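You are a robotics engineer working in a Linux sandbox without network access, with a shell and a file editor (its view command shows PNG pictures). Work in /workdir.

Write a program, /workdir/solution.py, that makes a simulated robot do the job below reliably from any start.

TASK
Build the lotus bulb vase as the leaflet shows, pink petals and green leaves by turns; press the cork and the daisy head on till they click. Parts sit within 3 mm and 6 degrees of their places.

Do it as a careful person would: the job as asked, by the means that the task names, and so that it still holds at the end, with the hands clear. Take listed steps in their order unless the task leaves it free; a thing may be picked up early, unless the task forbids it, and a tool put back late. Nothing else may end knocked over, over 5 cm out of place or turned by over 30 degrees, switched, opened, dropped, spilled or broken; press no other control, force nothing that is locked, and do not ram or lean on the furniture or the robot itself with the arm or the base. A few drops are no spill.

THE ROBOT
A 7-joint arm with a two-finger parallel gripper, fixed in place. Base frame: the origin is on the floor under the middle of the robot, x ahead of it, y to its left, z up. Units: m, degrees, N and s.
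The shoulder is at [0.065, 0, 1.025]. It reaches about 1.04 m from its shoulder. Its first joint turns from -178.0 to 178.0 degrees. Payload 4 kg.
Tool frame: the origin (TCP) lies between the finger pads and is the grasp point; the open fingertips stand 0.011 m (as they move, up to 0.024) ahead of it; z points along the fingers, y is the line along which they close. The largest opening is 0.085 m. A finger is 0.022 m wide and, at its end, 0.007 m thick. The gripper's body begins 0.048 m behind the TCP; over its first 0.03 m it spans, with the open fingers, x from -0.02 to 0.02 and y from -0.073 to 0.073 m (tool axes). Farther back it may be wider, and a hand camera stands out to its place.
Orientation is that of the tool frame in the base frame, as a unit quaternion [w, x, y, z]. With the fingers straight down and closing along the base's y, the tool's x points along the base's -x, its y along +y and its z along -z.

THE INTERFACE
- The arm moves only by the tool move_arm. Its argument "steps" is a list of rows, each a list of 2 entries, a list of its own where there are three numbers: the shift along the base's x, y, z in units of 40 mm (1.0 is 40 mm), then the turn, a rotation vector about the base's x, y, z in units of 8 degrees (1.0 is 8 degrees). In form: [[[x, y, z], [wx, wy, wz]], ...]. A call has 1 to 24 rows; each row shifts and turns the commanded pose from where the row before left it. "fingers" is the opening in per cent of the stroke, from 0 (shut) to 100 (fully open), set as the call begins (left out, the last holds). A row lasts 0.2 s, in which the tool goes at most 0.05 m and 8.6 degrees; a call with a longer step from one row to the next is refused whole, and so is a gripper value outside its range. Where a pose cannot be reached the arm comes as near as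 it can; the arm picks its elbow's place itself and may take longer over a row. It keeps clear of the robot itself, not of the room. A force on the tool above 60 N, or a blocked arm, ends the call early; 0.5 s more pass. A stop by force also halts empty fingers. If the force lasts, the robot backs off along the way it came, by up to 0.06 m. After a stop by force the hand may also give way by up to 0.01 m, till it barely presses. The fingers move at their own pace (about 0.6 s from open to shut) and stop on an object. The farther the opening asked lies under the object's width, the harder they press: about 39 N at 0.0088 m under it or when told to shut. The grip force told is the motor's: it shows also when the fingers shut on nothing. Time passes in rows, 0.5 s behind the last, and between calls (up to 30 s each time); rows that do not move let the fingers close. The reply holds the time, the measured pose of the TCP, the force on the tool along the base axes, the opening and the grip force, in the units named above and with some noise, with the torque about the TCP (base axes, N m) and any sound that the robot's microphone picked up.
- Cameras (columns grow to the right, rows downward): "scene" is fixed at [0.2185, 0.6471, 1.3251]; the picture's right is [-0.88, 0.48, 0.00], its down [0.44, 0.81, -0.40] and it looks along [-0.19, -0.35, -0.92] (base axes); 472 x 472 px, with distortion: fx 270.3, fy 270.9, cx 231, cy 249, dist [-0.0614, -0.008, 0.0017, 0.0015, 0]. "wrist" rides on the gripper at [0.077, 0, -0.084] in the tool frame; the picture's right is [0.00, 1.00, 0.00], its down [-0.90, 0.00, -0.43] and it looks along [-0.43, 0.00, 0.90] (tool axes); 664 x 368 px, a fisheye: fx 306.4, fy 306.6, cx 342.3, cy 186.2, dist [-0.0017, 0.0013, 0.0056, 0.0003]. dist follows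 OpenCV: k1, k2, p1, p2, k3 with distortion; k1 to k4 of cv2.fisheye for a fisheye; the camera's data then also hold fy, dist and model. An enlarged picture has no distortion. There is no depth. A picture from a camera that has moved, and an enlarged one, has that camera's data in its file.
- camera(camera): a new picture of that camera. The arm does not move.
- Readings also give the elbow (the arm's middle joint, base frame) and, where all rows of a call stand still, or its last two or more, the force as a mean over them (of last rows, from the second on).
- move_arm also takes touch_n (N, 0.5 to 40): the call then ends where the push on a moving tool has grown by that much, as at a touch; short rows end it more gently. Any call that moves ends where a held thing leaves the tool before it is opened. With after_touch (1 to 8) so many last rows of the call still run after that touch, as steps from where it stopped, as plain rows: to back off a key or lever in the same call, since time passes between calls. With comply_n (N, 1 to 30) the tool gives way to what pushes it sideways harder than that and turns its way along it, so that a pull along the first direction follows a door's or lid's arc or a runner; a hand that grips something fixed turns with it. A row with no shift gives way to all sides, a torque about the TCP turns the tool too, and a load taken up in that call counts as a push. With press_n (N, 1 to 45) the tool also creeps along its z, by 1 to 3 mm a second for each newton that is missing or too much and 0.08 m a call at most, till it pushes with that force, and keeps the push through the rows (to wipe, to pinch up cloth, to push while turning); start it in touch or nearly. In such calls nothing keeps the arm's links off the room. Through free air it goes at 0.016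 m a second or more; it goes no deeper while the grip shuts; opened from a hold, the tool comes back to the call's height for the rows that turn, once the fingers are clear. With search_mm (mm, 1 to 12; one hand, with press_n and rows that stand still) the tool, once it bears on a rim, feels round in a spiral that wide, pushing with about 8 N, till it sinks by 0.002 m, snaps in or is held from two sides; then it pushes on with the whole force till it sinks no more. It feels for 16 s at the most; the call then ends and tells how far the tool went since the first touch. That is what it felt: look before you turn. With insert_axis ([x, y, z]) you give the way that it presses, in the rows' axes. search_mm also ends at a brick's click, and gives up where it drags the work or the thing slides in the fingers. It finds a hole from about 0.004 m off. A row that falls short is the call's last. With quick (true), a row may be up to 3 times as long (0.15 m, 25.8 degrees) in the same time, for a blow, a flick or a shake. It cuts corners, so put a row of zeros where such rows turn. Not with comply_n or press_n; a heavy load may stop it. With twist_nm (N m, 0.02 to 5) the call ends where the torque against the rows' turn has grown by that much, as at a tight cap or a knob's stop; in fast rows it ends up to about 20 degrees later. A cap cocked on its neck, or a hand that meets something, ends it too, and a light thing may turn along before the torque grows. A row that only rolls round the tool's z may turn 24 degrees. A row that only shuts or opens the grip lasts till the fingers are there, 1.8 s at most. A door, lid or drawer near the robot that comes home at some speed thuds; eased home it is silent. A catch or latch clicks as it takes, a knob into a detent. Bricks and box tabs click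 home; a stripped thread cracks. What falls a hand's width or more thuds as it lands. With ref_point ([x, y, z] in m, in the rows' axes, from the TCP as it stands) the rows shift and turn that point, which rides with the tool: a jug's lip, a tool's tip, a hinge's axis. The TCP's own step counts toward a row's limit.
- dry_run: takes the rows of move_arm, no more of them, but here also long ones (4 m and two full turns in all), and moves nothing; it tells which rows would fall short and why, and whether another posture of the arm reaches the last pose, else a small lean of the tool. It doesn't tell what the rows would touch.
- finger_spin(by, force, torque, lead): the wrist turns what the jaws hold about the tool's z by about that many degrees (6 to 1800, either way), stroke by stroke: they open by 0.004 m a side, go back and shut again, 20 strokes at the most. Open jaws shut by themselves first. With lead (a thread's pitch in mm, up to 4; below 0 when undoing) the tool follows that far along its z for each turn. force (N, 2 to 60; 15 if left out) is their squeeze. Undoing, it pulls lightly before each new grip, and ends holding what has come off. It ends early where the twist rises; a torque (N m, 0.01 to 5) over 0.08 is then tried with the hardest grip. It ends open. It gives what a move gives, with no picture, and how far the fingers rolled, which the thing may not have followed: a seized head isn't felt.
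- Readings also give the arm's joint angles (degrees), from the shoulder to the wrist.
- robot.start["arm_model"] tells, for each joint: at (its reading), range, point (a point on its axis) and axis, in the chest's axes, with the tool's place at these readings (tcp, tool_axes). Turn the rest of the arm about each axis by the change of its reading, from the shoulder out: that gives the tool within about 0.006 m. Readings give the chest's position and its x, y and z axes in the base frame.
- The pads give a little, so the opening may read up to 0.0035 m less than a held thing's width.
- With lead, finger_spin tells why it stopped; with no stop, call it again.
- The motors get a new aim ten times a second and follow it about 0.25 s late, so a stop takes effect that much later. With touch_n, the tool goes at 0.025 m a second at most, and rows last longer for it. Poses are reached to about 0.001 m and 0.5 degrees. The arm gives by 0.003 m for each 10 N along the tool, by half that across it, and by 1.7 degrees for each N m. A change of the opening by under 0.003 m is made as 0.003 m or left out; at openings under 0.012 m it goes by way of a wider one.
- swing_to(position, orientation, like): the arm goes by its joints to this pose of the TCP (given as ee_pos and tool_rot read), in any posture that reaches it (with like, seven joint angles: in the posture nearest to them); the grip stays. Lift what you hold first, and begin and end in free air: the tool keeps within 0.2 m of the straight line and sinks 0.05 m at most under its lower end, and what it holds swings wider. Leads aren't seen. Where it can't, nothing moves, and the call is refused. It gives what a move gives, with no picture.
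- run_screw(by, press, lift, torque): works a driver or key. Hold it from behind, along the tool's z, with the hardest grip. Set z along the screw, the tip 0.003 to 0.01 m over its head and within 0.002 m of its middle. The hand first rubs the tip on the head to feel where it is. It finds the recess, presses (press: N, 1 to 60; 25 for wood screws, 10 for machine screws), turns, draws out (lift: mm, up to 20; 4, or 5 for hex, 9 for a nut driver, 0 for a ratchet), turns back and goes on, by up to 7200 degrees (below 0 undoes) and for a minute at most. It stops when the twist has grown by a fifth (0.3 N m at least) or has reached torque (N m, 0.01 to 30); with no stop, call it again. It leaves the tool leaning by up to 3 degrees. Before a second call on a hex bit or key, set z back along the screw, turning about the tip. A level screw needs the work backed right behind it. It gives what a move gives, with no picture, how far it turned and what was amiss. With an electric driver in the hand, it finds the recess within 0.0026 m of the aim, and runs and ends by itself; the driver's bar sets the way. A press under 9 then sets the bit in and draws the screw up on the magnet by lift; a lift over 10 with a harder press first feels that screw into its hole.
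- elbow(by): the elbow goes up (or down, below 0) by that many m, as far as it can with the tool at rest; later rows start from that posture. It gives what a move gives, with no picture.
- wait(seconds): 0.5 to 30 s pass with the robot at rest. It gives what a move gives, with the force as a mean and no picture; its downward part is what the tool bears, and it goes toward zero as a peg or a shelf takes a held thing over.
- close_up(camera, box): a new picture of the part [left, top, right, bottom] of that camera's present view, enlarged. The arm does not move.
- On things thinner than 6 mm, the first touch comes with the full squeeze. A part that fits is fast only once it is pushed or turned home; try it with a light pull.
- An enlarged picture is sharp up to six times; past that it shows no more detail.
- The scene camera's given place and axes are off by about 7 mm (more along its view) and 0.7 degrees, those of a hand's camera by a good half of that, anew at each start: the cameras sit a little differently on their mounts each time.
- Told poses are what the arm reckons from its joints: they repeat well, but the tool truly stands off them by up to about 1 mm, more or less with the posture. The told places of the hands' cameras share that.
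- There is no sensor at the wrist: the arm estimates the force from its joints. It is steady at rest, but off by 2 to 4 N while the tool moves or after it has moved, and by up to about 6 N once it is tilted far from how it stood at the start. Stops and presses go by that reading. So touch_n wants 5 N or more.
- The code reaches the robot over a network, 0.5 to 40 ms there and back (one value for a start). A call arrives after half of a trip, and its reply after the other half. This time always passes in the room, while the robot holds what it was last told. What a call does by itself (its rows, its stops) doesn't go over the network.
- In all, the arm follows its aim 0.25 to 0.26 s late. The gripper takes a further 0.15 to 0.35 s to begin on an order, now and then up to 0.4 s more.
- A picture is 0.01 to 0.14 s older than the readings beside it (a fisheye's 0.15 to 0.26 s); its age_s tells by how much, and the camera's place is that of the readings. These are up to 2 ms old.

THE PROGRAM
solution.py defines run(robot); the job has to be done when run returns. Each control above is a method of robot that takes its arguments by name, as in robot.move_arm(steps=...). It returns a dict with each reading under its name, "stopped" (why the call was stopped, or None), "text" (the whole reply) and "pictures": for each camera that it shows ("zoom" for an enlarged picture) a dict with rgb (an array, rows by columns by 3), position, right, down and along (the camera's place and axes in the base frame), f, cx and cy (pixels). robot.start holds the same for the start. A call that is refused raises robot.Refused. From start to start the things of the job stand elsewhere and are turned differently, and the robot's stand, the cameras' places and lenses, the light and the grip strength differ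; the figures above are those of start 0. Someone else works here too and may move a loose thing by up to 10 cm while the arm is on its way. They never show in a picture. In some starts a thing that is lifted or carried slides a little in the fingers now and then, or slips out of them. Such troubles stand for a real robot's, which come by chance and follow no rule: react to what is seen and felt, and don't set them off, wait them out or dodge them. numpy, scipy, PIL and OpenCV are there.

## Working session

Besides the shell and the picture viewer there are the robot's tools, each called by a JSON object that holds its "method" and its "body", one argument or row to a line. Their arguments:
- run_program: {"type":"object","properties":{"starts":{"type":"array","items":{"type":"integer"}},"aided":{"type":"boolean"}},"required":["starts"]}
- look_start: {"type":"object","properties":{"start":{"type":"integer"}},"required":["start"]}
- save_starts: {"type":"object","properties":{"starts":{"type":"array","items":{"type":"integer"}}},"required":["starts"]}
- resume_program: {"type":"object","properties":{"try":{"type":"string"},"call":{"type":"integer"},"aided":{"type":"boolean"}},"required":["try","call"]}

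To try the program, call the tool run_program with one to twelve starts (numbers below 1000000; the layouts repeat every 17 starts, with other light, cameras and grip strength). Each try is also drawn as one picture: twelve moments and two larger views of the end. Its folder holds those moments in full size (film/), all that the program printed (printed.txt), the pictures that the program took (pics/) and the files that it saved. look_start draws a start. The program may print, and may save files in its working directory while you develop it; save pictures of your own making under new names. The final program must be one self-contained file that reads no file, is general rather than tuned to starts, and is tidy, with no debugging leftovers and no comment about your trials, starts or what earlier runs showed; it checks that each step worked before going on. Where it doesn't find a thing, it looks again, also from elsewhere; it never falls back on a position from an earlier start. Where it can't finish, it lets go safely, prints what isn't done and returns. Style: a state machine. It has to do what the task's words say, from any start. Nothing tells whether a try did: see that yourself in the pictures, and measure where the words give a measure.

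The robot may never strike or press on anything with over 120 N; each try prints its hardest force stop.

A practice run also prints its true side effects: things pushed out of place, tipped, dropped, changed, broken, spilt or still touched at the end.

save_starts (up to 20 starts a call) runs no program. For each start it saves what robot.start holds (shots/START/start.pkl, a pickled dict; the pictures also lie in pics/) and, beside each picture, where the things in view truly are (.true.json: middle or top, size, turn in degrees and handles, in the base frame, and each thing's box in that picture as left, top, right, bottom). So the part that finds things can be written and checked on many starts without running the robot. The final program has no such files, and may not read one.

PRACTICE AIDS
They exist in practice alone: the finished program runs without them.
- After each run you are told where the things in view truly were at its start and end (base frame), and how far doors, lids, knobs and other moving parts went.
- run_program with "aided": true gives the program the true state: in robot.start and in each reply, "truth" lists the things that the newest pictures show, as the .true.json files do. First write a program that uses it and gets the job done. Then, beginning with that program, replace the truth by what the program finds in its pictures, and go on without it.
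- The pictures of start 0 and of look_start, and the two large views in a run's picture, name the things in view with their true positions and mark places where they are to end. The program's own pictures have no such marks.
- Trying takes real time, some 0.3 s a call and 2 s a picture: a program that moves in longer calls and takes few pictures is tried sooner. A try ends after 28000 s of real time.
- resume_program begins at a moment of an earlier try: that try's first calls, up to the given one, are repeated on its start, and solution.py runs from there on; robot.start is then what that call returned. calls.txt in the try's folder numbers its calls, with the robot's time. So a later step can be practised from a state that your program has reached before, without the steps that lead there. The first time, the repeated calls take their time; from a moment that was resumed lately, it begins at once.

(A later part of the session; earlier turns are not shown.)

{"method": "run_program", "body": {
  "starts": [195,196,197,198,199,217,218]
}}

```text
start 195: the program ran to its end; ended at 1000 s after 578 calls; force stops 0; side effects: none; picture: runs/078_start195/film.png
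truly, at the start (base frame, m): slotted lotus disc middle [0.431, 0.392, 0.774], turned -44.0 degrees; pink craft stick petal middle [0.197, 0.571, 0.812], turned 43.0 degrees; green craft stick leaf middle [0.263, 0.499, 0.801], turned 43.0 degrees; pink craft stick petal middle [0.29, 0.589, 0.812], turned 43.0 degrees; green craft stick leaf middle [0.229, 0.536, 0.801], turned 43.0 degrees; pink craft stick petal middle [0.298, 0.461, 0.812], turned 43.0 degrees; green craft stick leaf middle [0.254, 0.627, 0.801], turned 43.0 degrees; pink craft stick petal middle [0.357, 0.515, 0.812], turned 43.0 degrees; green craft stick leaf middle [0.322, 0.554, 0.801], turned 43.0 degrees; large pearl ring middle [0.49, 0.228, 0.779], turned -45.0 degrees; dabbed bulb middle [0.74, 0.368, 0.787], turned -18.0 degrees; small pearl ring middle [0.539, 0.178, 0.778], turned -45.0 degrees; flower stem middle [0.628, 0.259, 0.807], turned -45.0 degrees; cork middle [0.719, 0.179, 0.772], turned -6.0 degrees; daisy head middle [0.437, 0.168, 0.779], turned 61.0 degrees; trimmings board middle [0.567, 0.214, 0.77], turned -45.0 degrees
truly, at the end (base frame, m): slotted lotus disc middle [0.431, 0.392, 0.774], turned -44.0 degrees; pink craft stick petal middle [0.387, 0.347, 0.807], turned -44.0 degrees; green craft stick leaf middle [0.43, 0.451, 0.797], turned 1.0 degrees; pink craft stick petal middle [0.475, 0.438, 0.807], turned -44.0 degrees; green craft stick leaf middle [0.49, 0.394, 0.797], turned 91.0 degrees; pink craft stick petal middle [0.477, 0.349, 0.807], turned 46.0 degrees; green craft stick leaf middle [0.433, 0.334, 0.797], turned 1.0 degrees; pink craft stick petal middle [0.386, 0.436, 0.807], turned 46.0 degrees; green craft stick leaf middle [0.373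, 0.391, 0.797], turned 91.0 degrees; large pearl ring middle [0.431, 0.393, 0.784], turned -17.0 degrees; dabbed bulb middle [0.431, 0.392, 0.833], turned 58.0 degrees; small pearl ring middle [0.431, 0.392, 0.857], turned -82.0 degrees; flower stem middle [0.43, 0.392, 0.921], turned -28.0 degrees; cork middle [0.431, 0.392, 0.889], turned 113.0 degrees; daisy head middle [0.43, 0.392, 0.963], turned 91.0 degrees; trimmings board middle [0.567, 0.214, 0.77], turned -45.0 degrees
truly, parts that move: tweezers arm turns from 0 (shut) to 4 (open) degrees: -0 at the start, -0 to -0 on the way, -0 at the end
Setback: the large ring slipped out
The vase is built.

start 196: the program ran to its end; ended at 935 s after 551 calls; force stops 0; side effects: none; picture: runs/078_start196/film.png
truly, at the start (base frame, m): slotted lotus disc middle [0.369, 0.339, 0.774], turned -40.0 degrees; pink craft stick petal middle [0.069, 0.515, 0.812], turned 52.0 degrees; green craft stick leaf middle [0.146, 0.455, 0.801], turned 52.0 degrees; pink craft stick petal middle [0.157, 0.547, 0.812], turned 52.0 degrees; green craft stick leaf middle [0.106, 0.486, 0.801], turned 52.0 degrees; pink craft stick petal middle [0.187, 0.423, 0.812], turned 52.0 degrees; green craft stick leaf middle [0.116, 0.579, 0.801], turned 52.0 degrees; pink craft stick petal middle [0.236, 0.486, 0.812], turned 52.0 degrees; green craft stick leaf middle [0.195, 0.518, 0.801], turned 52.0 degrees; large pearl ring middle [0.417, 0.161, 0.779], turned -45.0 degrees; dabbed bulb middle [0.495, 0.232, 0.825], turned -45.0 degrees; small pearl ring middle [0.467, 0.111, 0.778], turned -45.0 degrees; flower stem middle [0.555, 0.192, 0.807], turned -45.0 degrees; cork middle [0.508, 0.01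, 0.779], turned -39.0 degrees; daisy head middle [0.545, 0.09, 0.779], turned -45.0 degrees; petal board middle [0.151, 0.502, 0.769], turned -38.0 degrees
truly, at the end (base frame, m): slotted lotus disc middle [0.369, 0.34, 0.774], turned -40.0 degrees; pink craft stick petal middle [0.329, 0.291, 0.807], turned -40.0 degrees; green craft stick leaf middle [0.363, 0.398, 0.797], turned 5.0 degrees; pink craft stick petal middle [0.418, 0.3, 0.807], turned 50.0 degrees; green craft stick leaf middle [0.311, 0.334, 0.797], turned -85.0 degrees; pink craft stick petal middle [0.321, 0.38, 0.807], turned 50.0 degrees; green craft stick leaf middle [0.427, 0.345, 0.797], turned -85.0 degrees; pink craft stick petal middle [0.409, 0.388, 0.807], turned -40.0 degrees; green craft stick leaf middle [0.375, 0.282, 0.797], turned -175.0 degrees; large pearl ring middle [0.369, 0.34, 0.784], turned -17.0 degrees; dabbed bulb middle [0.37, 0.34, 0.833], turned -31.0 degrees; small pearl ring middle [0.369, 0.34, 0.857], turned -31.0 degrees; flower stem middle [0.37, 0.34, 0.921], turned -16.0 degrees; cork middle [0.37, 0.34, 0.889], turned -1.0 degrees; daisy head middle [0.37, 0.34, 0.963], turned -10.0 degrees; lotus leaflet middle [0.476, 0.617, 0.893], turned -41.0 degrees
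truly, parts that move: tweezers arm turns from 0 (shut) to 4 (open) degrees: -0 at the start, -0 to -0 on the way, -0 at the end
The vase is built.

start 197: the program ran to its end; ended at 1134 s after 648 calls; force stops 0; side effects: none; picture: runs/078_start197/film.png
truly, at the start (base frame, m): slotted lotus disc middle [0.413, 0.372, 0.774], turned -132.0 degrees; pink craft stick petal middle [0.131, 0.561, 0.812], turned 53.0 degrees; green craft stick leaf middle [0.209, 0.502, 0.801], turned 53.0 degrees; pink craft stick petal middle [0.219, 0.594, 0.812], turned 53.0 degrees; green craft stick leaf middle [0.169, 0.532, 0.801], turned 53.0 degrees; pink craft stick petal middle [0.25, 0.47, 0.812], turned 53.0 degrees; green craft stick leaf middle [0.178, 0.626, 0.801], turned 53.0 degrees; pink craft stick petal middle [0.299, 0.534, 0.812], turned 53.0 degrees; green craft stick leaf middle [0.257, 0.565, 0.801], turned 53.0 degrees; large pearl ring middle [0.46, 0.198, 0.779], turned -45.0 degrees; dabbed bulb middle [0.537, 0.269, 0.825], turned -45.0 degrees; small pearl ring middle [0.509, 0.149, 0.778], turned -45.0 degrees; flower stem middle [0.597, 0.23, 0.807], turned -45.0 degrees; cork middle [0.648, 0.284, 0.772], turned 153.0 degrees; daisy head middle [0.53, 0.026, 0.779], turned 57.0 degrees; trimmings board middle [0.537, 0.184, 0.77], turned -45.0 degrees
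truly, at the end (base frame, m): slotted lotus disc middle [0.413, 0.372, 0.774], turned -132.0 degrees; pink craft stick petal middle [0.371, 0.325, 0.807], turned 138.0 degrees; green craft stick leaf middle [0.416, 0.313, 0.797], turned -177.0 degrees; pink craft stick petal middle [0.46, 0.329, 0.807], turned 48.0 degrees; green craft stick leaf middle [0.355, 0.369, 0.797], turned 93.0 degrees; pink craft stick petal middle [0.455, 0.419, 0.807], turned -42.0 degrees; green craft stick leaf middle [0.471, 0.375, 0.797], turned 93.0 degrees; pink craft stick petal middle [0.367, 0.414, 0.807], turned -132.0 degrees; green craft stick leaf middle [0.41, 0.43, 0.797], turned 3.0 degrees; large pearl ring middle [0.413, 0.372, 0.784], turned -5.0 degrees; dabbed bulb middle [0.413, 0.372, 0.833], turned -36.0 degrees; small pearl ring middle [0.413, 0.372, 0.857], turned 2.0 degrees; flower stem middle [0.413, 0.372, 0.921], turned -20.0 degrees; cork middle [0.413, 0.372, 0.889], turned -154.0 degrees; daisy head middle [0.413, 0.372, 0.963], turned 93.0 degrees; trimmings board middle [0.537, 0.184, 0.77], turned -45.0 degrees
Setback: the hand did not get where it should (stopped in row 6: the held thing left the tool; the commanded pose is now the measured one)
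The vase is built.

start 198: the program ran to its end; ended at 918 s after 545 calls; force stops 0; side effects: none; picture: runs/078_start198/film.png
truly, at the start (base frame, m): slotted lotus disc middle [0.491, 0.338, 0.774], turned -47.0 degrees; pink craft stick petal middle [0.219, 0.482, 0.812], turned 44.0 degrees; pink craft stick petal middle [0.311, 0.502, 0.812], turned 44.0 degrees; green craft stick leaf middle [0.253, 0.448, 0.801], turned 44.0 degrees; pink craft stick petal middle [0.324, 0.374, 0.812], turned 44.0 degrees; green craft stick leaf middle [0.275, 0.539, 0.801], turned 44.0 degrees; pink craft stick petal middle [0.381, 0.43, 0.812], turned 44.0 degrees; large pearl ring middle [0.523, 0.121, 0.779], turned -45.0 degrees; dabbed bulb middle [0.602, 0.191, 0.825], turned -45.0 degrees; small pearl ring middle [0.572, 0.071, 0.778], turned -45.0 degrees; flower stem middle [0.661, 0.152, 0.807], turned -45.0 degrees; cork middle [0.673, 0.051, 0.779], turned -107.0 degrees; daisy head middle [0.701, 0.203, 0.771], turned -134.0 degrees; trimmings board middle [0.601, 0.106, 0.77], turned -45.0 degrees; tweezers middle [0.84, 0.165, 0.764], turned -45.0 degrees; tweezers arm middle [0.838, 0.154, 0.764], turned to -0.0 degrees (shut 0.0, open 4.0)
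truly, at the end (base frame, m): slotted lotus disc middle [0.491, 0.338, 0.774], turned -47.0 degrees; pink craft stick petal middle [0.537, 0.381, 0.807], turned -47.0 degrees; green craft stick leaf middle [0.489, 0.28, 0.797], turned -2.0 degrees; pink craft stick petal middle [0.448, 0.384, 0.807], turned 43.0 degrees; green craft stick leaf middle [0.493, 0.396, 0.797], turned -2.0 degrees; pink craft stick petal middle [0.534, 0.292, 0.807], turned -137.0 degrees; green craft stick leaf middle [0.549, 0.336, 0.797], turned -92.0 degrees; pink craft stick petal middle [0.445, 0.295, 0.807], turned -47.0 degrees; green craft stick leaf middle [0.433, 0.34, 0.797], turned 88.0 degrees; large pearl ring middle [0.491, 0.338, 0.784], turned -25.0 degrees; dabbed bulb middle [0.491, 0.338, 0.833], turned -31.0 degrees; small pearl ring middle [0.491, 0.338, 0.857], turned -47.0 degrees; flower stem middle [0.491, 0.338, 0.921], turned -16.0 degrees; cork middle [0.491, 0.338, 0.889], turned -114.0 degrees; daisy head middle [0.491, 0.338, 0.963], turned -122.0 degrees; petal board middle [0.299, 0.457, 0.769], turned -46.0 degrees
truly, parts that move: tweezers arm turns from 0 (shut) to 4 (open) degrees: -0 at the start, -0 to -0 on the way, -0 at the end
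The vase is built.

start 199: the program ran to its end; ended at 910 s after 542 calls; force stops 0; side effects: none; picture: runs/078_start199/film.png
truly, at the start (base frame, m): slotted lotus disc middle [0.467, 0.298, 0.774], turned 137.0 degrees; pink craft stick petal middle [0.182, 0.47, 0.812], turned 46.0 degrees; green craft stick leaf middle [0.252, 0.401, 0.801], turned 46.0 degrees; pink craft stick petal middle [0.273, 0.492, 0.812], turned 46.0 degrees; green craft stick leaf middle [0.216, 0.436, 0.801], turned 46.0 degrees; pink craft stick petal middle [0.289, 0.365, 0.812], turned 46.0 degrees; green craft stick leaf middle [0.236, 0.528, 0.801], turned 46.0 degrees; pink craft stick petal middle [0.345, 0.422, 0.812], turned 46.0 degrees; green craft stick leaf middle [0.308, 0.459, 0.801], turned 46.0 degrees; large pearl ring middle [0.524, 0.105, 0.779], turned -42.0 degrees; dabbed bulb middle [0.598, 0.179, 0.825], turned -42.0 degrees; small pearl ring middle [0.576, 0.058, 0.778], turned -42.0 degrees; cork middle [0.669, 0.203, 0.779], turned 31.0 degrees; daisy head middle [0.423, 0.103, 0.771], turned -7.0 degrees; petal board middle [0.262, 0.447, 0.769], turned -44.0 degrees
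truly, at the end (base frame, m): slotted lotus disc middle [0.467, 0.298, 0.774], turned 137.0 degrees; pink craft stick petal middle [0.424, 0.252, 0.807], turned -43.0 degrees; green craft stick leaf middle [0.526, 0.3, 0.797], turned 92.0 degrees; pink craft stick petal middle [0.421, 0.341, 0.807], turned 47.0 degrees; green craft stick leaf middle [0.409, 0.296, 0.797], turned 92.0 degrees; pink craft stick petal middle [0.513, 0.255, 0.807], turned 47.0 degrees; green craft stick leaf middle [0.469, 0.24, 0.797], turned -178.0 degrees; pink craft stick petal middle [0.51, 0.344, 0.807], turned -43.0 degrees; green craft stick leaf middle [0.465, 0.356, 0.797], turned 2.0 degrees; large pearl ring middle [0.467, 0.298, 0.784], turned -20.0 degrees; dabbed bulb middle [0.467, 0.298, 0.833], turned -25.0 degrees; small pearl ring middle [0.467, 0.298, 0.857], turned -19.0 degrees; flower stem middle [0.467, 0.298, 0.921], turned -20.0 degrees; cork middle [0.467, 0.298, 0.889], turned 69.0 degrees; daisy head middle [0.467, 0.298, 0.963], turned -43.0 degrees; lotus leaflet middle [0.575, 0.581, 0.893], turned -43.0 degrees
truly, parts that move: tweezers arm turns from 0 (shut) to 4 (open) degrees: -0 at the start, -0 to -0 on the way, -0 at the end; turntable plate turns from 0 (shut) to 360 (open) degrees: -0 at the start, -0 to -0 on the way, -0 at the end
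The vase is built.

start 217: the program ran to its end; ended at 1161 s after 699 calls; force stops 0; side effects: none; picture: runs/078_start217/film.png
truly, at the start (base frame, m): slotted lotus disc middle [0.461, 0.425, 0.774], turned -53.0 degrees; pink craft stick petal middle [0.202, 0.586, 0.812], turned 48.0 degrees; green craft stick leaf middle [0.274, 0.52, 0.801], turned 48.0 degrees; pink craft stick petal middle [0.293, 0.612, 0.812], turned 48.0 degrees; pink craft stick petal middle [0.313, 0.485, 0.812], turned 48.0 degrees; green craft stick leaf middle [0.254, 0.647, 0.801], turned 48.0 degrees; pink craft stick petal middle [0.367, 0.544, 0.812], turned 48.0 degrees; green craft stick leaf middle [0.328, 0.579, 0.801], turned 48.0 degrees; large pearl ring middle [0.53, 0.269, 0.779], turned -45.0 degrees; dabbed bulb middle [0.784, 0.419, 0.786], turned -65.0 degrees; small pearl ring middle [0.58, 0.219, 0.778], turned -45.0 degrees; flower stem middle [0.668, 0.301, 0.807], turned -45.0 degrees; cork middle [0.771, 0.233, 0.772], turned -125.0 degrees; daisy head middle [0.498, 0.182, 0.779], turned -120.0 degrees; petal board middle [0.283, 0.566, 0.769], turned -42.0 degrees
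truly, at the end (base frame, m): slotted lotus disc middle [0.461, 0.425, 0.774], turned -53.0 degrees; pink craft stick petal middle [0.512, 0.463, 0.807], turned -53.0 degrees; green craft stick leaf middle [0.453, 0.367, 0.797], turned -8.0 degrees; pink craft stick petal middle [0.411, 0.387, 0.807], turned -53.0 degrees; green craft stick leaf middle [0.519, 0.416, 0.797], turned 82.0 degrees; pink craft stick petal middle [0.499, 0.374, 0.807], turned 37.0 degrees; green craft stick leaf middle [0.47, 0.482, 0.797], turned -8.0 degrees; pink craft stick petal middle [0.423, 0.475, 0.807], turned 37.0 degrees; green craft stick leaf middle [0.404, 0.433, 0.797], turned 82.0 degrees; large pearl ring middle [0.46, 0.425, 0.784], turned -15.0 degrees; dabbed bulb middle [0.461, 0.425, 0.833], turned -57.0 degrees; small pearl ring middle [0.461, 0.425, 0.857], turned -6.0 degrees; flower stem middle [0.461, 0.425, 0.921], turned -27.0 degrees; cork middle [0.461, 0.425, 0.889], turned 16.0 degrees; daisy head middle [0.461, 0.425, 0.963], turned -98.0 degrees; petal board middle [0.283, 0.566, 0.769], turned -42.0 degrees
truly, parts that move: tweezers arm turns from 0 (shut) to 4 (open) degrees: -0 at the start, -0 to -0 on the way, -0 at the end
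Setback: the leaf does not go in
The vase is built.

start 218: the program ran to its end; ended at 1088 s after 649 calls; force stops 0; side effects: none; picture: runs/078_start218/film.png
truly, at the start (base frame, m): slotted lotus disc middle [0.392, 0.357, 0.774], turned -38.0 degrees; pink craft stick petal middle [0.143, 0.573, 0.812], turned 46.0 degrees; green craft stick leaf middle [0.213, 0.505, 0.801], turned 46.0 degrees; pink craft stick petal middle [0.235, 0.595, 0.812], turned 46.0 degrees; green craft stick leaf middle [0.177, 0.54, 0.801], turned 46.0 degrees; pink craft stick petal middle [0.25, 0.468, 0.812], turned 46.0 degrees; pink craft stick petal middle [0.306, 0.526, 0.812], turned 46.0 degrees; green craft stick leaf middle [0.269, 0.562, 0.801], turned 46.0 degrees; large pearl ring middle [0.453, 0.2, 0.779], turned -45.0 degrees; dabbed bulb middle [0.682, 0.366, 0.786], turned -53.0 degrees; small pearl ring middle [0.502, 0.15, 0.778], turned -45.0 degrees; cork middle [0.38, 0.168, 0.779], turned -129.0 degrees; daisy head middle [0.488, 0.032, 0.771], turned 159.0 degrees; petal board middle [0.223, 0.551, 0.769], turned -44.0 degrees
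truly, at the end (base frame, m): slotted lotus disc middle [0.391, 0.356, 0.774], turned -38.0 degrees; pink craft stick petal middle [0.352, 0.306, 0.807], turned 142.0 degrees; green craft stick leaf middle [0.398, 0.298, 0.797], turned -173.0 degrees; pink craft stick petal middle [0.429, 0.405, 0.807], turned -38.0 degrees; green craft stick leaf middle [0.448, 0.363, 0.797], turned 97.0 degrees; pink craft stick petal middle [0.441, 0.317, 0.807], turned 52.0 degrees; green craft stick leaf middle [0.333, 0.348, 0.797], turned -83.0 degrees; pink craft stick petal middle [0.341, 0.395, 0.807], turned 52.0 degrees; green craft stick leaf middle [0.383, 0.413, 0.797], turned 7.0 degrees; large pearl ring middle [0.391, 0.356, 0.784], turned 30.0 degrees; dabbed bulb middle [0.39, 0.356, 0.833], turned 63.0 degrees; small pearl ring middle [0.39, 0.356, 0.857], turned -77.0 degrees; flower stem middle [0.39, 0.356, 0.921], turned -9.0 degrees; cork middle [0.39, 0.356, 0.889], turned -115.0 degrees; daisy head middle [0.39, 0.356, 0.963], turned -154.0 degrees; lotus leaflet middle [0.545, 0.6, 0.893], turned -46.0 degrees
Setback: the petal does not go in
The vase is built.
```

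```bash
cd /workdir && cmp solution.py tmp/solution_077.py && cmp solution.py runs/078_start218/solution.py && echo "final file = tested file"; grep -c . runs/07[78]*/printed.txt | head -0; grep -H Setback runs/07[78]*/printed.txt | cut -c1-150
```

```text
final file = tested file
runs/077_start191/printed.txt:Setback: the hand did not get where it should (stopped in row 9: the held thing left the tool; the commanded pose is now
runs/077_start192/printed.txt:Setback: the hand did not get where it should (stopped in row 6: the held thing left the tool; the commanded pose is now
runs/077_start192/printed.txt:Setback: the daisy is not where it was
runs/077_start193/printed.txt:Setback: the hand did not get where it should (stopped in row 15: the held thing left the tool; the commanded pose is no
runs/077_start193/printed.txt:Setback: there is no way to move the leaf
runs/077_start193/printed.txt:Setback: there is no way to move the daisy
runs/077_start194/printed.txt:Setback: there is no way to move the bulb
runs/078_start195/printed.txt:Setback: the large ring slipped out
runs/078_start197/printed.txt:Setback: the hand did not get where it should (stopped in row 6: the held thing left the tool; the commanded pose is now
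runs/078_start217/printed.txt:Setback: the leaf does not go in
runs/078_start218/printed.txt:Setback: the petal does not go in
```

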